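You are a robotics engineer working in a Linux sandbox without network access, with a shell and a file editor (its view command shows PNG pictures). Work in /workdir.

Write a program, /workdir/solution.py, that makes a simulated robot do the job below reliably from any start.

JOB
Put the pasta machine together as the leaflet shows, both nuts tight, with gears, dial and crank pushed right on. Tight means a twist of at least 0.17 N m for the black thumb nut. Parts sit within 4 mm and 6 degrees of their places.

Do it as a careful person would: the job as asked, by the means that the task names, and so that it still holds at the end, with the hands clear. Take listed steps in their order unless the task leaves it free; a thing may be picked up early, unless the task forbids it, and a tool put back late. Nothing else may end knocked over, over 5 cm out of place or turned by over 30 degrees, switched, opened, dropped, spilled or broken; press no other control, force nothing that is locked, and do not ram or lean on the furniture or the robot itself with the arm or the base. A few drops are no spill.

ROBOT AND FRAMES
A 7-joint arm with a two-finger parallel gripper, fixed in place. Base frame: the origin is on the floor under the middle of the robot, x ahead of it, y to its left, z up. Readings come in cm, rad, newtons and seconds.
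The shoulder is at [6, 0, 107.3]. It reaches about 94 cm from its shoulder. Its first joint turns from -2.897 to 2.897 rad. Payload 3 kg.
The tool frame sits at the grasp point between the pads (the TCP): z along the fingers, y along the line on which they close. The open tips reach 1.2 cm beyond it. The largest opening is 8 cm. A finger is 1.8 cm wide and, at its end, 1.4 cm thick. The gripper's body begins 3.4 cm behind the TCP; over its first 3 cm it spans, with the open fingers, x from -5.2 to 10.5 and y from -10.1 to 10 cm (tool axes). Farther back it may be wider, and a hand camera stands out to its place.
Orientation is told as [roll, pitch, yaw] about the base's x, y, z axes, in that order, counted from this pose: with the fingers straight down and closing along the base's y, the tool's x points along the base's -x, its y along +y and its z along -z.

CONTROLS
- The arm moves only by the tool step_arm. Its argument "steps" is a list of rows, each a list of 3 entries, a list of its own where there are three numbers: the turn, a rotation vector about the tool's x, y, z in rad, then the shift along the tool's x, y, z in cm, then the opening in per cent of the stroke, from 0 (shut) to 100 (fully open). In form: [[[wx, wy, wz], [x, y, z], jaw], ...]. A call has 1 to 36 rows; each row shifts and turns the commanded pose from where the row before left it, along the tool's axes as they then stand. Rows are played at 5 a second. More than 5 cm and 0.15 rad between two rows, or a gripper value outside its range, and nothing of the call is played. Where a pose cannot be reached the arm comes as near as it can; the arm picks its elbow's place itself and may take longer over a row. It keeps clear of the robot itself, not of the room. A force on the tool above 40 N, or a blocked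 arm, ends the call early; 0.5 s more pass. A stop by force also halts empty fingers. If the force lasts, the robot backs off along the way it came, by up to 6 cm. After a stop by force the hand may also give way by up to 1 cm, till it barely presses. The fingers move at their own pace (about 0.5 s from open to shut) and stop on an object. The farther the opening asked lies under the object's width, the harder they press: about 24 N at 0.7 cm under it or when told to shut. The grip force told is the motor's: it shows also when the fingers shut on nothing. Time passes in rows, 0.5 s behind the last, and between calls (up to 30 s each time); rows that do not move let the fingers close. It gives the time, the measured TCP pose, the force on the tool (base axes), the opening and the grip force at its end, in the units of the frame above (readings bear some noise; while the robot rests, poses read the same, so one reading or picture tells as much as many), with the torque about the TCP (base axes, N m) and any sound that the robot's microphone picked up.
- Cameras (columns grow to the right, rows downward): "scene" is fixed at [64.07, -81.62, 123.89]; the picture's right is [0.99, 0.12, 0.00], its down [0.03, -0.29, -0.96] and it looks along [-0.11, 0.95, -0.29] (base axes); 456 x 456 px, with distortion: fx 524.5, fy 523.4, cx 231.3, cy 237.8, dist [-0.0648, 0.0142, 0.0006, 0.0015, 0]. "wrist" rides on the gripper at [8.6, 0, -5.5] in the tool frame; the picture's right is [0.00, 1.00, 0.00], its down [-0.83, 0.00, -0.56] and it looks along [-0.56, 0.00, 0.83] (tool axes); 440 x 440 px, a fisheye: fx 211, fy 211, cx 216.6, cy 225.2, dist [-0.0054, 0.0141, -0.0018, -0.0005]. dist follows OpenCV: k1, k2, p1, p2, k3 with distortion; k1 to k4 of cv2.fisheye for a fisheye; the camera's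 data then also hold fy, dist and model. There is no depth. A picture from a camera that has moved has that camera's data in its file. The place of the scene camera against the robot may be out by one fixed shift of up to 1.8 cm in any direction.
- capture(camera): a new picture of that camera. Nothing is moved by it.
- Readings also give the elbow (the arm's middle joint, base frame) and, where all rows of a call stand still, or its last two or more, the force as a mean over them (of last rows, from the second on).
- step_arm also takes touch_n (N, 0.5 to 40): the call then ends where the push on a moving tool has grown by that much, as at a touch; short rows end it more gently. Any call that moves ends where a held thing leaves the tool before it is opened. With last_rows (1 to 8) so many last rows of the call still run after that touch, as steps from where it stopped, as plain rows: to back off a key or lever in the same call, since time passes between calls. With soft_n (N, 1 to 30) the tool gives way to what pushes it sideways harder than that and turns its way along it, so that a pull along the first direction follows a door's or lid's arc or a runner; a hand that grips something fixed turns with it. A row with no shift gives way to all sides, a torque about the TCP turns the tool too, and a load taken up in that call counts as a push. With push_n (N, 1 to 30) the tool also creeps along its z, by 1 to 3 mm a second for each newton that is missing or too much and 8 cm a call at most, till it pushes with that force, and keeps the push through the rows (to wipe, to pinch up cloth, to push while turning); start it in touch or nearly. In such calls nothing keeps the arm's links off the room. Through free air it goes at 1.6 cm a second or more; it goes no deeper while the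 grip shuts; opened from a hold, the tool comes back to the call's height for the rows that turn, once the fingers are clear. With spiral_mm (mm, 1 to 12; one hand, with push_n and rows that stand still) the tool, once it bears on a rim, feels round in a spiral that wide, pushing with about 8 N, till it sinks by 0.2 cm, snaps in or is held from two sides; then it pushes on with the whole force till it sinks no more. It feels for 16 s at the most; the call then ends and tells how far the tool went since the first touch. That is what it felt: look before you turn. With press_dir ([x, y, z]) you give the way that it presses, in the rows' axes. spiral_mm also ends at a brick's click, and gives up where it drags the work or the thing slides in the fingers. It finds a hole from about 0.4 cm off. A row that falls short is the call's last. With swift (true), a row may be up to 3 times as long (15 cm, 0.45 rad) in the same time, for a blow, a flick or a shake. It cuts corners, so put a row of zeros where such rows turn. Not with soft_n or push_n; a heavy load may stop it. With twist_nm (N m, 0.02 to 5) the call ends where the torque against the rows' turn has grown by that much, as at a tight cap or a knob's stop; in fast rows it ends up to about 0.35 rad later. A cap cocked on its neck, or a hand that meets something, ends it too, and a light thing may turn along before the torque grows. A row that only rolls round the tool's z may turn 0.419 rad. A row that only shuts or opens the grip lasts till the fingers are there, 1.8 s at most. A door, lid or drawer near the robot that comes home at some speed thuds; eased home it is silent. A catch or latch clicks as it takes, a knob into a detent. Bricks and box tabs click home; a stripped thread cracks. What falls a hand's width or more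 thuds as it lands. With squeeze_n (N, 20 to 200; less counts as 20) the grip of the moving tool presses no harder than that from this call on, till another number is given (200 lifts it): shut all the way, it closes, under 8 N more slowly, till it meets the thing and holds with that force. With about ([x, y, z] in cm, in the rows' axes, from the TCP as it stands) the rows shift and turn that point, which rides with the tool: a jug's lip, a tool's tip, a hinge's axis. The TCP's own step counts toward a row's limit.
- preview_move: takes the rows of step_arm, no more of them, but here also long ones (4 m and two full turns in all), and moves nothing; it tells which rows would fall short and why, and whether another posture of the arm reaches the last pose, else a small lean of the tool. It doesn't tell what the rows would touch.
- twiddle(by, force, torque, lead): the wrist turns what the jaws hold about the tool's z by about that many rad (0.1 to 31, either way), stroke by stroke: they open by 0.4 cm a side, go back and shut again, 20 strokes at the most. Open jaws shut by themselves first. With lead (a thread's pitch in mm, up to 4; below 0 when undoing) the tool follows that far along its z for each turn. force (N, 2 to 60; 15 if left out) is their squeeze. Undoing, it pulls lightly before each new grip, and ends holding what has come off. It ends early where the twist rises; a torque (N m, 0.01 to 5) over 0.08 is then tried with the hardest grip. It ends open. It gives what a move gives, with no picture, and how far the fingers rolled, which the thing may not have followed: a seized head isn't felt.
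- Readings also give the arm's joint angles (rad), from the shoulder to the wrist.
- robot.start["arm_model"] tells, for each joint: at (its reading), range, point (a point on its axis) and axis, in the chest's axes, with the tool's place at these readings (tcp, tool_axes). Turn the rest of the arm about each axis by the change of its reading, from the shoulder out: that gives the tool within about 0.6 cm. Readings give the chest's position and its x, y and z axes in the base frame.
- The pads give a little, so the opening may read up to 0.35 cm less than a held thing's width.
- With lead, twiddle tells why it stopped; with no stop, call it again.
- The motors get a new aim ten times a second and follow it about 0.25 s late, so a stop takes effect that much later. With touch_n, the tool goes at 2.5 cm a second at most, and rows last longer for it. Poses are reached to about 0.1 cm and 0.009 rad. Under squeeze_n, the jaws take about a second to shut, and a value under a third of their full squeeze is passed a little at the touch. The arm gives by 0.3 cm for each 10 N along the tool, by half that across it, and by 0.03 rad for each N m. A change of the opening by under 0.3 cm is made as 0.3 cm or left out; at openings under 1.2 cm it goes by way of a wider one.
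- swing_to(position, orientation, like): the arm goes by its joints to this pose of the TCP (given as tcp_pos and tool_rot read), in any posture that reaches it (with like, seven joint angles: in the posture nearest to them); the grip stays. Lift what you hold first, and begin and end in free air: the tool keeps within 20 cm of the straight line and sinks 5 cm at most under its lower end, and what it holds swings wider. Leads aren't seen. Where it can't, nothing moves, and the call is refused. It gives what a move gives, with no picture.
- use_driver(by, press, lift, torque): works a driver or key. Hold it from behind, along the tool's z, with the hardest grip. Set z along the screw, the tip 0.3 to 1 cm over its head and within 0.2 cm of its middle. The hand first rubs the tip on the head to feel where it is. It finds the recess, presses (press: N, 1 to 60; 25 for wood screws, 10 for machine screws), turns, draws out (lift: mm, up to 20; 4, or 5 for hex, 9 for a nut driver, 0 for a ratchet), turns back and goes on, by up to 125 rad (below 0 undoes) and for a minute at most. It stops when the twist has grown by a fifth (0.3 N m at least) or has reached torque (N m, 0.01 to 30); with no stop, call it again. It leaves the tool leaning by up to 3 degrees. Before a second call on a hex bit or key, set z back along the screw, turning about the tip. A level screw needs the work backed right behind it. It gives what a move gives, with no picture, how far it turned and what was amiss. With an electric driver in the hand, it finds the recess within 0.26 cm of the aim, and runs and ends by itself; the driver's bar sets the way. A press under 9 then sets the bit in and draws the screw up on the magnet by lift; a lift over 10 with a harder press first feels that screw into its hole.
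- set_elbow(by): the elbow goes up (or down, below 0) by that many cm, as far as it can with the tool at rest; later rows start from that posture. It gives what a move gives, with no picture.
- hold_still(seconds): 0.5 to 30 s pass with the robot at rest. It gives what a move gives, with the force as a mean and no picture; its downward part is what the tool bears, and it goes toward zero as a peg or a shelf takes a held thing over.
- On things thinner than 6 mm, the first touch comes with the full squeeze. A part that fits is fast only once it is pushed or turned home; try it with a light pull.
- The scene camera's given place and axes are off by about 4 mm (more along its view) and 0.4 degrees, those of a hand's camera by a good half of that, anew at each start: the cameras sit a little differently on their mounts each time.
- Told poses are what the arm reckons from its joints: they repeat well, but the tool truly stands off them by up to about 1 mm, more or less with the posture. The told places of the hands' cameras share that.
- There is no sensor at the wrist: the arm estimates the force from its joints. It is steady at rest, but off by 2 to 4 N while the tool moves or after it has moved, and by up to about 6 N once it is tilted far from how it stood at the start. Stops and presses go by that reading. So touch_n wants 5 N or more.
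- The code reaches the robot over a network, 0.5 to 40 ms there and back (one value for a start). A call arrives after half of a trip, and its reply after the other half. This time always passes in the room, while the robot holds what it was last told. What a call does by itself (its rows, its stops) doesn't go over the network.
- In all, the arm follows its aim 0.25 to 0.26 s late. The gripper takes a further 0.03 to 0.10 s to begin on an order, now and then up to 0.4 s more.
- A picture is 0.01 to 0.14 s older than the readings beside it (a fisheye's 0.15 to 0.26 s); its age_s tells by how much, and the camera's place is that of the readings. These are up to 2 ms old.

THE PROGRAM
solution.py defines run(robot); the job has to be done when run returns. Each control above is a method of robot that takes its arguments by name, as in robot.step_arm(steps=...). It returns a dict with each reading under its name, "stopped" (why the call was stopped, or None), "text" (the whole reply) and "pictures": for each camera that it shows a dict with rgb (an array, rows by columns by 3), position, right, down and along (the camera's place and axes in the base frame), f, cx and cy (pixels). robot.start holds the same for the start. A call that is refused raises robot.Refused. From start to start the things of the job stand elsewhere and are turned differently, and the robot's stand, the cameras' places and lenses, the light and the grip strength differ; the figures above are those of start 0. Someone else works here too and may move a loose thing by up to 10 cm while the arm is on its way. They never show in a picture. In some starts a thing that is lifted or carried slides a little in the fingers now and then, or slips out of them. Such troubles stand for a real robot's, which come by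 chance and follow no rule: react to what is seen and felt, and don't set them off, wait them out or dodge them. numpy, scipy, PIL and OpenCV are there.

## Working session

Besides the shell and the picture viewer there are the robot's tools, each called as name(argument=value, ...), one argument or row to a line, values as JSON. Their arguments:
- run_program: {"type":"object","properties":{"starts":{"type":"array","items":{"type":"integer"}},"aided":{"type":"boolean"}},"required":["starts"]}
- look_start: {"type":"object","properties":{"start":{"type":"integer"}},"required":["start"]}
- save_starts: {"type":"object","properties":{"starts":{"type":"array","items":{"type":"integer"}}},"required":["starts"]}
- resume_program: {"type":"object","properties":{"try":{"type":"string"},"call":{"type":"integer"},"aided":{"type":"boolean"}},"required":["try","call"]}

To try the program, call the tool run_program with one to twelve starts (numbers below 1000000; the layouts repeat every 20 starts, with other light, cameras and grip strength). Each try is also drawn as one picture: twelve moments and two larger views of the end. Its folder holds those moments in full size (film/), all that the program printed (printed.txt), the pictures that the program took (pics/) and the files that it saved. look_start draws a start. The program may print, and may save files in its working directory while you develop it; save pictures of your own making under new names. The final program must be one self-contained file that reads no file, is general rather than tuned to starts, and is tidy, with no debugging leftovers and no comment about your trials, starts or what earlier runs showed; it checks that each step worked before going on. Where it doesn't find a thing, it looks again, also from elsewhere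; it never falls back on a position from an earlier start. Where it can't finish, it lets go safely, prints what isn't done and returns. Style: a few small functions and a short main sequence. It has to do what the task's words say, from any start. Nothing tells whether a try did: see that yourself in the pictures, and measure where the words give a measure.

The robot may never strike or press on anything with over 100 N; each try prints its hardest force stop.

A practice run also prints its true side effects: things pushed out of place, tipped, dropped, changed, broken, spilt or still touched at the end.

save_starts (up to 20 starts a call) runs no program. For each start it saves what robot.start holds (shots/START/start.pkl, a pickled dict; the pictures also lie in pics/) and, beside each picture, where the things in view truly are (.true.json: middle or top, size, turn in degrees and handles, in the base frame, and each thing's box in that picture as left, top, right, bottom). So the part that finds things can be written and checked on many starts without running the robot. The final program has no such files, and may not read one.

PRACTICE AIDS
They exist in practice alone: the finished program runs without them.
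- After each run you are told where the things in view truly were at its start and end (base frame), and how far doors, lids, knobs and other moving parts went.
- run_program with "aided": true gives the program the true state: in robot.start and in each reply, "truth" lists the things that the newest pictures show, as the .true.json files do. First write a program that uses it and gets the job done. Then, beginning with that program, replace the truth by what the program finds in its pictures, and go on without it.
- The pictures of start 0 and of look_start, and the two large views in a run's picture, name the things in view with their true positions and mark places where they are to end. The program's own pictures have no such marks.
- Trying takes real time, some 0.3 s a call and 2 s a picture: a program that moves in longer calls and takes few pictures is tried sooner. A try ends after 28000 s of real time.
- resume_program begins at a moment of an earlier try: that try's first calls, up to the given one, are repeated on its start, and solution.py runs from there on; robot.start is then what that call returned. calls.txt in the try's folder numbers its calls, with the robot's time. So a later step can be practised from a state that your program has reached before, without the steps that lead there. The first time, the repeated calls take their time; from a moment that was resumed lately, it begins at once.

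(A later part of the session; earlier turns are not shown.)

```bash
cd /workdir; cat src/d_find.py src/e_arm.py
```

```text
# ---------------------------------------------------------------- finding

CELL = 0.25


class Chart:
    """The colours of a square of the table from above, blended from views; near views count most."""

    def __init__(self, views, centre, half, floor=TABLE):
        steps = np.arange(-half, half, CELL)
        self.views, self.floor = views, floor
        self.grid = np.stack(np.meshgrid(centre[0] + steps, centre[1] + steps, floor + 2), -1)[:, :, 0]
        self.pixels = [view.project(self.grid) for view in views]
        rays = [self.grid - view.eye for view in views]
        weights = np.array([view.covers(pixels) * (unit(ray) @ view.tool[:3, 2] > 0.4) * (30 / norm(ray, axis=-1)) ** 8
                            for view, pixels, ray in zip(views, self.pixels, rays)], np.float32)
        self.weights = weights / (weights.sum(0) + 1e-6)

    def __getitem__(self, colour):
        return sum(weight * view.sample(pixels, colour)
                   for view, pixels, weight in zip(self.views, self.pixels, self.weights))

    @cached_property
    def on_table(self):
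        """Which cells lie within the outline of the wood."""
        wood = cv2.morphologyEx((self["wood"] > 0.5).astype(np.uint8), cv2.MORPH_OPEN, np.ones((9, 9)))
        patches = cv2.findContours(wood, cv2.RETR_EXTERNAL, cv2.CHAIN_APPROX_SIMPLE)[0]
        large = [patch for patch in patches if cv2.contourArea(patch) > max(map(cv2.contourArea, patches)) / 8]
        return cv2.fillConvexPoly(wood, cv2.convexHull(np.vstack(large)), 1) if large else wood + 1


def footprint(pieces, corner, size):
    """Convex pieces as seen from above, in a square of cells that begins at the corner."""
    inside = np.zeros((size, size), np.uint8)
    for piece in pieces:
        cv2.fillConvexPoly(inside, cv2.convexHull(((piece[:, :2] - corner) / CELL * 16).astype(np.int32)), 1, shift=4)
    return inside


def template(shape, attitude):
    """A filter that answers to a shape's footprint in one colour, with other colours round it."""
    half = int(shape.radius / CELL) + 8
    inside = footprint([piece @ attitude[:3, :3].T for piece in shape.pieces], -half * CELL, 2 * half + 1)
    gap = cv2.distanceTransform(1 - inside, cv2.DIST_L2, 3) * CELL
    around = (gap > 0.5) & (gap < 1.4)
    return (inside / inside.sum() - around / around.sum()).astype(np.float32)


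def resting(kind, up, heading, place):
    """The kind's pose on a level surface at the place."""
    attitude = turn(Z * heading) @ turn(tipping(up, Z))
    return pose(place - Z * apply(attitude, kind.shape.corners)[:, 2].min()) @ attitude


def levelled(thing):
    """A thing's pose, set exactly to rest if its small slant may be an error of sight."""
    slant = min((tipping(thing.pose[:3, :3] @ up, Z) for up in thing.kind.ups), key=norm)
    small = norm(np.cross(slant @ thing.pose[:3, :3], thing.shape.corners), axis=1).max() < 0.27
    return turn(slant * small, thing.place) @ pose(-thing.place) @ thing.pose


def guesses(kind, up, chart, others, count):
    """Yields the poses at which the kind's footprint matches the chart best."""
    colours = chart[kind.colour]
    headings = np.linspace(0, 2 * np.pi, 8 * int(2 + kind.shape.radius), endpoint=False)
    matches = np.array([cv2.filter2D(colours, -1, template(kind.shape, resting(kind, up, heading, 0)))
                        for heading in headings])
    known = [apply(other.pose, piece) for other in others for piece in other.shape.pieces]
    taken = footprint([piece for piece in known if piece[:, 2].max() > chart.floor + 1.5], chart.grid[0, 0, :2], len(colours))
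    within_reach = norm((chart.grid - SHOULDER)[..., :2], axis=-1) < 100
    merit = matches.max(0) * chart.on_table * within_reach * (1 - 0.65 * cv2.dilate(taken, np.ones((3, 3))))
    while count and merit.max() > 0.15:
        peak = np.unravel_index(merit.argmax(), merit.shape)
        merit[norm(chart.grid - chart.grid[peak], axis=-1) < 2.5] = 0
        starts = [resting(kind, up, headings[matches[:, peak[0], peak[1]].argmax()] + extra, chart.grid[peak] + (lift - 2) * Z)
                  for extra in np.arange(0, 6.2, np.pi / 2 if kind.shape.radius < 3 else np.pi)
                  for lift in ([0] if kind is FRAME else [0.2, kind.base or 1.2])]
        if all(overlap(Thing(kind, starts[-1]), other) < 0.5 for other in others):
            count -= 1
            yield starts


def nearest(views, place, count=3):
    seeing = [view for view in views if view.covers(view.project(place))]
    return sorted(seeing, key=lambda view: norm(view.eye - place))[:count]


def tint(thing, views, others):
    """The share of a thing's picture that has its colour."""
    points = apply(thing.pose, np.vstack([0.3 * piece.mean(0) + 0.7 * piece for piece in thing.shape.pieces]))
    shares = [view.sample(view.project(points)[None], thing.kind.colour)[0][view.sees(points, others)] for view in views]
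    return np.concatenate([[0], *shares]).mean()


def overlap(one, two):
    """How deep two things reach into each other (negative: the gap between them)."""
    gap = norm(one.place - two.place) - one.shape.radius - two.shape.radius
    if gap > 1:
        return -gap
    return max(a.shape.depth(apply(inv(a.pose) @ b.pose, b.shape.skin)).max() for a, b in ((one, two), (two, one)))


def on_wood(thing, views):
    """The share of a ring round a thing that shows bare wood."""
    ring = apply(pose(np.r_[thing.place[:2], BOARD]), rod(Z, [0], thing.shape.radius + 1))
    return np.mean([view.sample(view.project(ring)[None], "wood") for view in views] or [0])


def hollow(thing, views):
    """How plainly a thing's holes show where they should, from -1 to 1."""
    marks = []
    for view, hole in product(views, thing.kind.holes):
        mouth = apply(thing.pose, hole)
        out, sight = unit(mouth - thing.place), unit(view.eye - mouth)
        if out @ sight > 0.2:
            points = mouth + np.outer((0, -0.8, 0.8), unit(np.cross(out, sight)))
            inside, *beside = view.sample(view.project(points)[None], "light")[0] + 10
            marks.append(2 * ramp(inside / min(beside), 0.95, 0.65) - 1)
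    return np.mean(marks or [0])


def creased(thing, views, others):
    """The share of a thing's inner edges that show."""
    weights = [edge_terms(view, outline, thing.pose, 1.5, thing.pose)[2][~outline[2]]
               for view, outline in outlines(views, thing.shape, thing.pose, others)]
    return (np.concatenate([[0], *weights]) > 0.12).mean()


def examine(kind, start, views, others, facing):
    """Fits a part near a pose and scores it; it scores more the more it lies as it usually does."""
    views, rise = nearest(views, start[:3, 3]), Thing(kind, start).bottom - TABLE - kind.base
    lean = 0.15 if kind.shape.radius < 5 else 0.02
    spread = [0.5, 0.5, 0.5, lean, lean, 0.15]
    if level := kind.base and abs(rise) < 0.25 and start[2, 2] > 0.999:
        start, spread[2:5] = pose(-rise * Z) @ start, (0.06, 0.004, 0.004)
    thing = Thing(kind, *fit(kind.shape, start, views, others, spread, 0.6))
    on_frame = any(other.kind is FRAME and norm((other.place - thing.place)[:2]) < 11 for other in others)
    thing.score *= min(1, 0.3 + 1.4 * tint(thing, views, others)) * min(1, 0.5 + 0.3 * on_frame + 1.5 * on_wood(thing, views))
    thing.score += 0.12 * level - max(0, TABLE - 0.2 - thing.bottom) - 0.03 * norm(tipping(thing.pose[2, :3], Z))
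    if kind in STREWN:
        thing.score += 0.3 * (creased(thing, views, others) - 0.5)
    elif kind in LAID_OUT:
        thing.score += 0.15 * hollow(thing, views) - 0.06 * (1 - thing.pose[:3, 0] @ facing)
    return thing


def best(things):
    return max(things, key=lambda thing: thing.score)


def polish(thing, views, others, facing):
    """Fits again from poses round the thing's, for as long as that helps; a small thing may face any way."""
    if thing.shape.radius < 3:
        starts = [pose(thing.place) @ spin @ pose(-thing.place) @ thing.pose for spin in spun(Z, 20)]
        thing = best([thing] + [examine(thing.kind, start, views, others, facing) for start in starts])
    for step in (1.2, 0.5):
        for _ in range(3):
            moves = [move for way in (X, Y, Z, -X, -Y, -Z)
                     for move in (pose(step * way), turn(way * step / (1 + thing.shape.radius)))]
            starts = [thing.pose] + [thing.pose @ move for move in moves]
            before, thing = thing.score, best([thing] + [examine(thing.kind, start, views, others, facing)
                                                         for start in starts])
            if thing.score < before + 0.04:
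                break
    return thing


def apart(thing, others):
    return all(overlap(thing, other) < 0.15 and norm(thing.place - other.place) > 1.5 for other in others)


def winners(matches, count, views, others, facing):
    """Polishes the best matches and picks good ones that lie apart from each other and from all known things."""
    found, matches = [], sorted((thing for thing in matches if thing.score > 0.15), key=lambda thing: -thing.score)
    while len(found) < count and matches:
        rivals = [polish(thing, views, others + found, facing) for thing in matches[:4] if thing.score > matches[0].score - 0.25]
        good = [thing for thing in rivals if thing.score > 0.33 and apart(thing, others + found)]
        found += [best(good)] if good else []
        matches = [thing for thing in matches if apart(thing, found)] if good else matches[len(rivals):]
    return found


def search(kind, chart, others, facing, count=1, hints=(), enough=1):
    """The best matches for a kind in the chart. While they are poor, it tries again from shifted guesses."""
    groups = [starts for up in kind.ups for starts in guesses(kind, up, chart, others, count + 3)] + [[hint] for hint in hints]
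    found = []
    for shifts in ([0 * X], rod(Z, [0], 0.9)[::4]):
        matches = [best(examine(kind, pose(shift) @ start, chart.views, others, facing) for start, shift in product(starts, shifts))
                   for starts in groups]
        found = winners(found + matches, count, chart.views, others, facing)
        if sum(thing.score > 0.72 for thing in found) >= enough:
            break
    return found


def find_leaflet(chart, frame, parts):
    """The leaflet as an obstacle: a wall that leans back from the near edge of the largest white sheet."""
    local = apply(inv(frame.pose), chart.grid)
    paper = ((chart["white"] > 0.5) & (local[..., 1] > 10) & (abs(local[..., 0]) < 50)).astype(np.uint8)
    for part in parts:
        paper[norm(chart.grid - part.place, axis=-1) < part.shape.radius + 1.5] = 0
    sheets = cv2.findContours(cv2.morphologyEx(paper, cv2.MORPH_CLOSE, np.ones((5, 5))), cv2.RETR_EXTERNAL, 2)[0]
    if not sheets or max(map(cv2.contourArea, sheets)) * CELL ** 2 < 250:
        return []
    columns, rows = cv2.approxPolyDP(cv2.convexHull(max(sheets, key=cv2.contourArea)), 6, True)[:, 0].T
    corners = chart.grid[rows, columns] * (1, 1, 0) + Z * TABLE
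    a, b = max(zip(corners, np.roll(corners, -1, 0)), key=lambda edge: (edge[1] - edge[0]) @ frame.pose[:3, 0])
    wall = np.vstack([box(norm(b - a) / 2 + 1, (0, 25), (0, 0.1)), box(norm(b - a) / 2 + 1, (16, 25), (28, 29))])
    return [Thing(Kind("leaflet", "white", Solid(wall, spacing=0.5)),
                  turn(Z * np.arctan2(*(b - a)[1::-1]), (a + b) / 2))]


def find_spots(chart, things):
    """Bare, level places on the table between the things, at an easy reach; the best first."""
    disc = cv2.getStructuringElement(cv2.MORPH_ELLIPSE, (33, 33))
    light = cv2.GaussianBlur(np.log(chart["light"] + 10), (0, 0), 1)
    roughness = cv2.dilate(np.hypot(*np.gradient(light)), disc)
    bare = cv2.erode(cv2.GaussianBlur(chart["wood"], (0, 0), 2), disc)
    hull = ConvexHull(np.vstack([apply(thing.pose, thing.shape.corners) for thing in things])[:, :2])
    outside = (chart.grid[..., :2] @ hull.equations[:, :2].T + hull.equations[:, 2]).max(-1)
    cost = 15 * roughness - bare + abs(norm(chart.grid[..., :2] - SHOULDER[:2], axis=-1) - 48) / 40 + 9 * (outside > 0)
    spots = []
    for _ in range(5):
        spots.append(chart.grid[np.unravel_index(cost.argmin(), cost.shape)] * (1, 1, 0) + TABLE * Z)
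        cost[norm(chart.grid - spots[-1], axis=-1) < 7] = np.inf
    return spots


# ---------------------------------------------------------------- moving

SHOULDER = np.array([6, 0, 107.3])
DOWN = pose(rotation=np.diag([-1.0, 1, -1]))
LOW = TABLE + 6             # above this the hand clears the loose parts
OVERHEAD = TABLE + 15.2     # and above this all things but the leaflet
TOUCH = 8


def polar(tool):
    """A tool pose as range, bearing, height, wrist roll and lean; straight lines in these suit the arm."""
    x, y, z = tool[:3, 3] - SHOULDER
    bearing, lean = np.arctan2(y, x), tipping(-Z, tool[:3, 2])
    heading = rotvec(turn(-lean) @ tool @ DOWN)[2]
    roll = (heading - bearing + 0.75 * np.pi) % (2 * np.pi) - 0.75 * np.pi
    return np.r_[np.hypot(x, y), bearing, z, roll, apply(turn(-Z * bearing), lean)]


def cartesian(values):
    span, bearing, z, roll = values[:4]
    return turn(Z * bearing, SHOULDER) @ turn(values[4:], (span, 0, z)) @ turn(Z * roll) @ DOWN


def divided(poses, stride):
    """The path through the poses in steps that one row may take."""
    path = [poses[0]]
    for start, end in zip(poses, poses[1:]):
        move = inv(start) @ end
        shift, spin = move[:3, 3], rotvec(move)
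        count = int(max(norm(shift) / stride, norm(spin) / 0.14)) + 1
        path += [start @ turn(spin * share, shift * share) for share in np.arange(1, count + 1) / count]
    return path


def safe_height(tool, points, hulls):
    """The lowest height of the tool at which its points are clear of the hulls; overhead if these are not known."""
    for bottom in np.linspace(LOW, OVERHEAD, 7):
        lift = max(0, bottom - apply(tool, points)[:, 2].min())
        if hulls and all(hull.depth(apply(tool, points) + lift * Z).max() < -2 for hull in hulls):
            break
    return tool[2, 3] + lift


class Arm:
    """Moves the tool and the fingers, and keeps the newest readings."""

    def __init__(self, robot):
        self.robot, self.mount, self.bias = robot, MOUNT, np.zeros(3)
        self.least = 0      # a narrower opening than this means that the held part is gone
        self.read(robot.start)
        self.opening = self.width

    def read(self, reply, aim=None):
        """Takes in a reply. The aim is the commanded pose, which the tool misses by a little."""
        attitude = Rotation.from_euler("xyz", reply["tool_rot"]).as_matrix()
        self.tool = self.aim = pose(reply["tcp_pos"] + self.bias, attitude) @ DOWN
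        self.reply, self.width = reply, reply["width"]
        if aim is not None and not reply["stopped"] and norm((miss := inv(aim) @ self.tool)[:3, 3]) < 0.35:
            self.aim = aim @ turn(rotvec(miss) / 4, miss[:3, 3] / 4)
        if self.least > max(0, self.width):
            self.least = 0
            raise Setback("the part has slipped out of the fingers")
        return reply["stopped"]

    def look(self):
        view = View(self.robot.capture(camera="wrist")["pictures"]["wrist"], self.width, self.mount)
        offset = view.tool[:3, 3] - self.tool[:3, 3]
        self.bias, self.tool, self.aim = self.bias + offset, view.tool, pose(offset) @ self.aim
        return view

    def follow(self, poses, stride=4.0, **options):
        """Moves through the poses and comes to rest. Returns why it was stopped, if it was."""
        path = divided([self.aim, *poses, poses[-1], poses[-1]], stride)
        for first in range(0, len(path) - 1, 36):
            stretch = path[first:first + 37]
            moves = [inv(start) @ end for start, end in zip(stretch, stretch[1:])]
            rows = [[rotvec(move).tolist(), move[:3, 3].tolist(), min(100, self.opening / 0.08)] for move in moves]
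            if stopped := self.read(self.robot.step_arm(steps=rows, **options), stretch[-1]):
                return stopped

    def screw(self, angle, torque):
        """Turns a nut between the fingers. Returns whether it came to bear the torque."""
        stopped = self.read(self.robot.twiddle(by=angle, force=30, torque=torque, lead=1))
        self.opening = self.width
        return "twist" in (stopped or "")

    def grope(self, direction):
        """Presses on lightly and feels round in a spiral till what it holds slips in."""
        self.follow([self.aim], push_n=8, spiral_mm=4, press_dir=(direction @ self.tool[:3, :3]).tolist())
        self.aim = self.tool

    def feel(self, goal, force=TOUCH, stride=1.0):
        """Moves straight on till it arrives or touches. Returns how far short it is."""
        self.follow([goal], stride, touch_n=force)
        return norm(goal[:3, 3] - self.tool[:3, 3])

    def ease(self, goal, via=()):
        """Moves slowly on till it arrives or touches, and slower still at the end."""
        way = unit(goal[:3, 3] - self.aim[:3, 3])
        self.follow([*via, *(pose(-share * way) @ goal for share in np.arange(0.9, -0.01, -0.15))], 0.3, touch_n=TOUCH)

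    def reach(self, goal):
        if self.feel(goal) > 0.4 and (self.reply["stopped"] or self.feel(goal) > 0.4):
            raise Setback("something is in the way")

    def shift(self, vector):
        return self.feel(pose(vector) @ self.aim, 25)

    def jaws(self, opening):
        self.opening = float(opening)
        self.follow([self.aim] * 3)

    def straighten(self, points):
        """Points down from high up, and undoes a twist of the upper arm, which would bring the first joint to its stop."""
        span, bearing, _, roll = polar(self.tool)[:4]
        upright = cartesian(np.r_[np.clip(span, 42, 70), bearing, 0, roll, 0, 0, 0])
        upright[2, 3] = OVERHEAD + 5 - (points @ upright[2, :3]).min()
        self.cross(upright, points)
        angles = Rotation.from_matrix((upright @ DOWN)[:3, :3]).as_euler("xyz")
        if self.tool[2, 3] > OVERHEAD + 3:
            with suppress(self.robot.Refused):
                self.read(self.robot.swing_to(position=upright[:3, 3].tolist(), orientation=angles.tolist(),
                                              like=[bearing, 0, 0, 2, 0, 1, -roll]))

    def cross(self, goal, points, hulls=()):
        """Goes up and across till it is over the goal. Returns whether it got there."""
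        start, end = polar(self.tool), polar(goal)
        size = abs(end - start) @ (1 / 4, 20, 1 / 4, 7.5, 7.5, 7.5, 7.5)
        arc = [cartesian(start + (end - start) * share) for share in np.linspace(0, 1, int(size / 1.3) + 2)]
        heights = maximum_filter1d([safe_height(tool, points, hulls) for tool in arc], 3)
        arc = [pose(Z * (height - tool[2, 3])) @ tool for height, tool in zip(heights, arc)]
        if stopped := self.follow(arc, 2.2 if hulls else 4):
            raise Setback(stopped)
        return norm(arc[-1][:3, 3] - self.tool[:3, 3]) < 1 and norm(rotvec(inv(arc[-1]) @ self.tool)) < 0.1

    def travel(self, goal, load=np.zeros((0, 3)), hulls=()):
        """Goes up, across and gently down to the goal. With a load it keeps slow, and as low as the hulls allow."""
        points = np.vstack([hand(round(max(self.width, self.opening), 1)).skin, load])
        if abs(self.reply["joint angles"][2]) > 0.7 or not self.cross(goal, points, hulls):
            self.straighten(points)
            if not self.cross(goal, points):
                raise Setback("the arm can't get there")
        if norm(goal[:3, 3] - self.tool[:3, 3]) > 1:
            self.reach(goal)
```

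```bash
cd /workdir; cat src/f_plan.py src/g_steps.py src/h_job.py
```

```text
# ---------------------------------------------------------------- choosing grips

TIGHT = 0.07    # the least free space that the hand may have
LEAD = 2.3      # how far short of sliding in a part is first held for a look


@dataclass(eq=False)
class Grip:
    tool: np.ndarray    # the tool's pose in the part's frame
    width: float
    cost: float


@dataclass
class Plan:
    grip: Grip
    start: np.ndarray   # the part's pose now, or a twin of it
    end: np.ndarray     # the part's pose when let go
    room: float         # the free space round the fingers at the start


def gripper(tool, width):
    return Thing(Kind("hand", "", hand(round(width, 1))), tool)


@lru_cache(None)
def grips(kind):
    """All ways to pinch a part without touching the rest of it."""
    found, part = [], Thing(kind, pose())
    for (point, across, width), spin, flip, bite in product(kind.pinches, spun(Y), HALF_TURN, (0.9, 0.6, 0.4)):
        tool = turn(tipping(Y, across), point) @ spin @ flip @ pose(Z * (bite - 1.2))
        unusual = 0.05 * norm(np.subtract(point, kind.pinches[0][0])) + 0.3 * (width != kind.pinches[0][2])
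        if overlap(gripper(tool, width + 0.3), part) < -TIGHT:
            found.append(Grip(tool, width, unusual + 1.2 * (0.9 - bite) ** 2))
    return found


def effort(tools):
    """How awkward tool poses are for the arm; endless where it can't take them or the camera would hang too low."""
    place, x, z = tools[..., :3, 3] - SHOULDER, tools[..., :3, 0], tools[..., :3, 2]
    outward = unit(place * (1, 1, 0))
    ahead = unit(outward - z * dot(outward, z)[..., None])
    wrist = place - 20.7 * z - 8.8 * ahead
    stretch, span = norm(wrist, axis=-1), norm(wrist[..., :2], axis=-1)
    dip = np.arctan2(-wrist[..., 2], span) + np.arccos(np.clip((stretch + 478 / stretch) / 78.6, -1, 1)) - 0.21
    bend = -np.sin(dip) * dot(z, outward) - np.cos(dip) * z[..., 2]
    roll = (np.arctan2(dot(np.cross(ahead, x), z), -dot(ahead, x)) + 0.75 * np.pi) % (2 * np.pi) - np.pi
    sideways, lean = abs(dot(z, np.cross(Z, outward))), np.arccos(np.clip(-z[..., 2], -1, 1))
    margin = np.min([(71.5 - stretch) / 6, (span - 18) / 10, (bend + 0.05 + 0.4 * sideways) / 0.3,
                     (2.8 - abs(roll) - 0.5 * sideways) / 0.6], 0)
    sighted = tools[..., 2, :3] @ MOUNT[:3, 3] > -2.6
    return np.where((margin > 0) & (lean < 1.15) & sighted, lean ** 2 + 0.6 * np.maximum(0, 1 - margin) ** 2, np.inf)


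def headroom(tools, width, floor):
    """How far the opened hand stays over the floor with its fingers, and over the boards with the rest."""
    corners = hand(round(width + 0.6, 1)).corners
    heights = tools[..., 2, :3] @ corners.T + tools[..., 2, 3:]
    return (heights - np.where(corners[:, 2] > -1, floor - 0.1, BOARD)).min(-1)


def room(tool, width, way, obstacles, floor):
    """The least free space round the opened hand at a pose, as it draws back, and along a way."""
    least = min(1, headroom(tool, width, floor))
    near = [other for other in obstacles if norm(other.place - tool[:3, 3]) < other.shape.radius + 18]
    for shift, other in product((0 * Z, -1.5 * tool[:3, 2], way / 2, way, -4 * tool[:3, 2]), near):
        if least > TIGHT:
            least = min(least, -overlap(gripper(pose(shift) @ tool, width + 0.6), other))
    return least


def cheapest(estimates, actual):
    """The lowest actual cost with its details, trying only options whose low estimate could win."""
    lowest = (np.inf,)
    for number in np.argsort(estimates):
        if estimates[number] >= lowest[0]:
            break
        lowest = min(lowest, actual(number), key=lambda option: option[0])
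    return lowest


def roomiest(grip, places, efforts, way, obstacles, floor):
    """Of the part's poses the one that is best to reach with a grip, with its cost and free space."""
    def actual(number):
        free = room(places[number] @ grip.tool, grip.width, way, obstacles, floor)
        return efforts[number] + (0.05 / free - 0.05 if free > TIGHT else np.inf), places[number], free
    return cheapest(efforts, actual)


def plan(part, ends, fees, way, obstacles):
    """The best grip that can both take the part and leave it at one of the end poses, or None."""
    options = grips(part.kind)
    starts, ends, floor = part.pose @ np.array(part.kind.twins), np.array(ends), min(BOARD, part.bottom)
    held = np.array([grip.tool for grip in options])[:, None]
    under_start, under_end = (np.array([headroom(places @ grip.tool, grip.width, height) for grip in options])
                              for places, height in ((starts, floor), (ends, TABLE)))
    taking = np.where(under_start > TIGHT, effort(starts @ held) + 0.4 * (under_start + floor < BOARD + 0.1), np.inf)
    within_reach = effort(pose(way + LEAD * unit(way)) @ ends @ held) < np.inf
    leaving = np.where((under_end > TIGHT) & within_reach, effort(ends @ held) + fees, np.inf)

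    def actual(number):
        grip = options[number]
        take = roomiest(grip, starts, taking[number], 3 * Z, obstacles, floor)
        leave = roomiest(grip, ends, leaving[number], way, obstacles, TABLE) if take[0] < np.inf else take
        return (grip.cost + take[0] + leave[0], Plan(grip, take[1], leave[1], take[2])) if leave[0] < np.inf else leave

    choice = cheapest(taking.min(1) + leaving.min(1) + [grip.cost for grip in options], actual)
    return choice[1] if choice[0] < np.inf else None


def fingertips(point, direction, gap):
    """Yields poses of the nearly shut hand whose tips touch a point from a direction, clear of the table."""
    tips = box(0.9, gap / 2 + 1.4, [1.2])
    slant, side = tipping(-Z, direction), unit(np.cross(direction, Z + 0.01 * X))
    level = turn(Z * np.arctan2(side[1], side[0]))
    for share, sway, roll in product((0.17, 0.33, 0.5, 0.67) + (0, -0.17) * (not gap), (0, -0.3, 0.3), spun(Z, 90)):
        tool = turn(slant * share) @ turn(np.cross(side, Z) * sway) @ level @ roll @ DOWN
        corners = apply(tool, tips)
        leading = corners[corners @ direction > (corners @ direction).max() - 0.01].mean(0)
        tool = pose(point - leading + 0.4 * (tool[:3, 2] - direction * (tool[:3, 2] @ direction))) @ tool
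        yield pose(Z * max(0, min(point[2] - 0.4, BOARD + 0.2) - apply(tool, tips)[:, 2].min())) @ tool


def plan_push(point, direction, travel, gap, obstacles):
    """The best hand pose at the end of a push, and how much of a long push to leave for another; or None."""
    options = list(product(fingertips(point, direction, gap), (0, travel / 2)[:1 + (travel > 2.5)]))
    starts = np.array([pose(-(travel + 1.2) * direction) @ tool for tool, _ in options])
    ends = np.array([pose(-rest * direction) @ tool for tool, rest in options])
    efforts = np.maximum(effort(starts), effort(ends)) + [0.2 * rest for _, rest in options]

    def actual(number):
        free = room(ends[number], gap - 0.6, starts[number, :3, 3] - ends[number, :3, 3], obstacles, TABLE)
        return efforts[number] + (0.05 / free if free > TIGHT else np.inf), options[number]

    choice = cheapest(efforts, actual)
    return choice[1] if choice[0] < np.inf else None


# ---------------------------------------------------------------- the leaflet's steps

@dataclass
class Step:
    kind: Kind
    seat: tuple                     # where the part belongs in the frame
    way: np.ndarray                 # from where it is let go to just clear of what it slides into
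    drops: tuple = (0 * X,)         # where it may be let go, from its seat; fingers push it the rest of the way
    shove: tuple = ()               # the point of it that they push on, and the direction
    gap: float = 0                  # their opening, to pass a shaft
    slack: float = 0.3              # how far short of there a light push may leave it


def shaft_step(kind, x, y, back):
    """A part that is pushed onto a roller's shaft by its back."""
    out = np.sign(x) * X
    return Step(kind, (x, y, 7.42), 2.9 * out, [short * out for short in (0, 0.5, 1, 1.55)], (back * X, -out), 1.2, 0.5)


STEPS = [
    Step(CATCHER, (0, 0, 1.2), 4.2 * Z, [-3.6 * Y], ((0, -5.6, 1.6), Y), slack=0.6),
    Step(WIPER, (0, 1.8, 4.9), 1.6 * Z), Step(WIPER, (0, -1.8, 4.9), 1.6 * Z),
    Step(LOWER, (-7.8, 0, 6.25), 5.3 * Z), Step(LOWER, (7.8, 0, 6.25), 5.3 * Z),
    Step(ROLLER, (0, -1.35, 7.42), 1.4 * Z), Step(ROLLER, (0, 1.35, 7.42), 1.4 * Z, [0 * Z, 0.55 * Z, 0.85 * Z]),
    Step(UPPER, (-7.8, 0, 8.75), 2.8 * Z), Step(UPPER, (7.8, 0, 8.75), 2.8 * Z),
    Step(COVER, (0, 0, 10.31), 2.4 * Z),
    *(Step(NUT, stud + 11.3 * Z, 1.9 * Z, shove=(0.8 * Z, -Z), slack=0.9) for stud in STUDS),
    Step(HOPPER, (0, 0, 11.7), 1.1 * Z),
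    shaft_step(GEAR, 9.55, 1.35, 1.1), shaft_step(GEAR, 9.55, -1.35, 1.1),
    shaft_step(DIAL, -10.07, 1.35, -1.4), shaft_step(CRANK, -12.5, -1.35, 0.1),
]


# ---------------------------------------------------------------- looking round

def viewpoint(eye, heading, pitch=0):
    """The tool pose that puts the camera at the eye, as nearly as the arm's reach allows."""
    attitude = turn(Z * heading) @ turn(Y * pitch) @ DOWN
    values = polar(pose(eye - apply(attitude, MOUNT[:3, 3])) @ attitude)
    values[0], values[3] = np.clip(values[0], 32 + 21 * max(0, -values[5]), 74), np.clip(values[3], -1.8, 3.4)
    return cartesian(values)


def bearing(place):
    return np.arctan2(*(place - SHOULDER)[1::-1])


class Bench:
    """What is known of the things on the table."""

    def __init__(self, robot):
        self.arm = Arm(robot)
        self.frame, self.level, self.tours = None, TABLE, 0
        self.mounted, self.loose, self.stands, self.leaflet = [], [], [], []
        self.homes = []     # the parts as they lay when taken from the table
        self.spots = []     # bare places on the table
        self.misses = []    # the kinds and places that were reached for in vain

    def others(self, *parts):
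        return [thing for thing in [self.frame, *self.mounted, *self.loose] if thing not in parts]

    def obstacles(self, part):
        return self.others(part) + self.stands + self.leaflet

    def known(self, kind, *parts):
        """The things that a part of a kind can't lie in; what is laid out on a board may come very near the leaflet."""
        return self.others(*parts) + [Thing(sheet.kind, sheet.pose @ pose(2 * Y * (kind in LAID_OUT))) for sheet in self.leaflet]

    def glance(self, eye, heading, pitch=0):
        self.arm.opening = 8
        self.arm.travel(viewpoint(eye, heading, pitch))
        return self.arm.look()

    def frame_glance(self, eye, heading, pitch=0):
        return self.glance(apply(self.frame.pose, eye), rotvec(self.frame.pose)[2] + heading * DEGREE, pitch)

    def frame_views(self, x):
        return [self.frame_glance((x, -12, 22.5), 90), self.frame_glance((x + np.copysign(8, x), 0, 22.5), 90)]

    def sight_frame(self):
        """Looks round till it sees the frame. Returns its rough place."""
        views = [self.arm.look()]
        for heading in (0, 0.9, -0.9, 0.45, -0.45, None):
            for frame in search(FRAME, Chart(views, SHOULDER + 30 * X, 65), [], 0 * X):
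                return frame.place
            if heading is not None:
                views.append(self.glance(apply(turn(Z * heading, SHOULDER), (32, 0, 5)), heading))
        raise Setback("the frame is not in sight")

    def seek_frame(self, place):
        """Finds the frame near a place, its front toward the robot. Returns its pose and the views."""
        outward = unit((place - SHOULDER) * (1, 1, 0))
        views = [self.glance(place + 32 * Z - back * outward, bearing(place)) for back in (16, 4)]
        for frame in search(FRAME, Chart(views, place, 24), [], 0 * X):
            heading = rotvec(frame.pose)[2] + np.pi * (frame.pose[:3, 1] @ outward < 0)
            return turn(Z * heading, np.r_[frame.place[:2], self.level]), views
        raise Setback("the frame is not in sight")

    def find_frame(self):
        """Finds the frame, and on it the camera's true mount."""
        place, views = self.seek_frame(self.sight_frame())
        self.frame = Thing(FRAME, place)
        views += [self.frame_glance((-3, -1, 25), 20, 0.35), self.frame_glance((0, -16, 21), 90, -0.45),
                  self.frame_glance((3, 0, 25), 180, 0.35)]
        results = [calibrate(place @ pose((x, y, 0)), views) for x, y in ((0, 0), (0.5, 0.5), (-0.5, -0.5))]
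        scores, place, mount = max(results, key=lambda result: sum(result[0]))
        if min(scores) < max(0.35, 0.7 * max(scores)):
            raise Setback("the frame has moved")
        self.frame.pose, self.arm.mount, self.level = place, mount, place[2, 3]

    def shift_frame(self, place):
        for thing in [*self.mounted, self.frame]:
            thing.pose = place @ inv(self.frame.pose) @ thing.pose

    def refit_frame(self, views, *hiding):
        frame = Thing(FRAME, turn(Z * rotvec(self.frame.pose)[2], np.r_[self.frame.place[:2], self.level]))
        refit(frame, views, self.mounted + list(hiding), [0.1, 0.1, 0.01, 1e-4, 1e-4, 0.01], [0.4, 0.4, 0, 0, 0, 0.04])
        self.frame.score = frame.score
        if frame.score < 0.35:
            raise Setback("the frame is not where it was")
        self.shift_frame(frame.pose)

    def check_frame(self):
        """Makes sure of the frame's place, and follows it if it has been moved."""
        try:
            self.refit_frame(self.frame_views(0))
        except Setback:
            self.shift_frame(self.seek_frame(self.frame.place)[0])
            self.refit_frame(self.frame_views(0))

    def doubt(self, part):
        """How often a part has been reached for in vain at this place."""
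        return sum(kind is part.kind and norm(place - part.place) < 2 for kind, place in self.misses)

    def search_frame(self, kind, views, others):
        """Good matches for a kind in or on the frame."""
        charts = [Chart(views, self.frame.place, 16, TABLE + height) for height in (2, 4.5, 7.5, 10)]
        return [thing for chart in charts for thing in search(kind, chart, others, self.frame.pose[:3, 0], enough=0)
                if thing.score > 0.55]

    def tour(self):
        """Looks the table over, each time from other places. Returns the chart."""
        places = [(x, -20) for x in (0, -21, -42)] + [(x, 3) for x in (-42, -21, 0, 21, 42)] + [(42, -20), (21, -20)]
        aside, ahead = [(0, 0), (10, -9), (-10, 6), (5, -4)][self.tours % 4]
        views = [self.frame_glance((x + aside, y + ahead, 28 - 4 * bool(self.tours)), 90) for x, y in places]
        self.tours += 1
        return Chart(views, self.frame.place, 60)

    def take_stock(self, chart):
        """Finds all the parts, the leaflet and the bare places in a chart."""
        self.loose, self.leaflet = [], []
        for stock in (LAID_OUT, STREWN):
            for kind, count in stock.items():
                self.loose += search(kind, chart, self.others() + self.leaflet, self.frame.pose[:3, 0], count, enough=count)
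            self.leaflet = self.leaflet or find_leaflet(chart, self.frame, self.loose)
        self.stands = [Thing(Kind(f"{part.kind.name} stand", "", Solid(*part.kind.fixture)), part.pose)
                       for part in self.loose if part.kind.fixture]
        self.spots = find_spots(Chart(chart.views, self.frame.place, 60, TABLE - 1.6), self.others())

    def survey(self):
        self.take_stock(self.tour())

    def seek(self, kind):
        """Looks anew for the loose parts of a kind; places where they were reached for in vain count less."""
        chart, self.loose = self.tour(), [part for part in self.loose if part.kind is not kind]
        wanted = {**LAID_OUT, **STREWN}[kind] - sum(part.kind is kind for part in self.mounted)
        others = self.known(kind)
        found = search(kind, chart, others, self.frame.pose[:3, 0], wanted + bool(self.misses), enough=wanted)
        if sum(part.score > 0.6 and not self.doubt(part) for part in found) < wanted:
            found += self.search_frame(kind, chart.views, others)
        for part in sorted(found, key=lambda part: 0.12 * self.doubt(part) - part.score):
            if wanted and apart(part, self.loose):
                self.loose.append(part)
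                wanted -= 1

    def locate(self, part):
        """Looks closely for a part round where it was last seen. Returns the views."""
        heading, others = bearing(part.place), self.known(part.kind, part)
        views = [self.glance(apply(turn(Z * heading, part.place * (1, 1, 0)), (back, side, TABLE + 22.5)), heading)
                 for back, side in ((-13, -7), (-3, 7))]
        fallen = [pose(Z * (height - part.bottom)) @ part.pose for height in np.arange(TABLE + 0.4, part.bottom - 1, 0.8)]
        found = search(part.kind, Chart(views, part.place, 13 + part.shape.radius), others, self.frame.pose[:3, 0],
                       hints=[part.pose, *fallen])
        if norm(part.place[:2] - self.frame.place[:2]) < 16 and not any(thing.score > 0.7 for thing in found):
            found += self.search_frame(part.kind, views, others)
        if not found or best(found).score < 0.45:
            self.loose.remove(part)
            raise Setback(f"the {part.kind.name} is not where it was")
        part.pose, part.score = levelled(best(found)), best(found).score
        return views

    def inspect(self, part, step):
        """Looks closely at a part on the frame; on a shaft it can only slide and spin. Returns the views."""
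        views, local = self.frame_views(step.seat[0]), inv(self.frame.pose) @ part.pose
        self.refit_frame(views, part)
        self.measure_seat(part, step, local, views)
        return views

    def measure_seat(self, part, step, local, views):
        others, free = self.others(part), np.r_[X + Y, Z] if part.kind is CATCHER else np.ones(6)
        if step.gap:
            local = turn(tipping(local[:3, 0], X), (local[0, 3], *step.seat[1:])) @ pose(rotation=local[:3, :3])
            free = np.r_[X, X * (part.kind is CRANK)]
        part.pose = self.frame.pose @ local
        if part.kind is CRANK:
            starts = [part.pose @ pose(back * X) @ spin for back in (0, -0.5) for spin in spun(X, 10)]
            part.pose = max((fit(part.shape, start, views, others, [0.2, 0.1, 0.1, 0.2, 0.02, 0.02]) for start in starts),
                            key=lambda result: result[1])[0]
        refit(part, views, others, [0.1] * 3 + [0.01] * 3, free * np.repeat([0.4, 0.5 / part.shape.radius], 3),
              pose(part.place, self.frame.pose[:3, :3]))
        part.score *= min(1, 0.3 + 2 * tint(part, views, others))

    def offset(self, part, step):
        """How far a part is from its seat, in the frame's axes."""
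        return apply(inv(self.frame.pose), part.place) - step.seat
```

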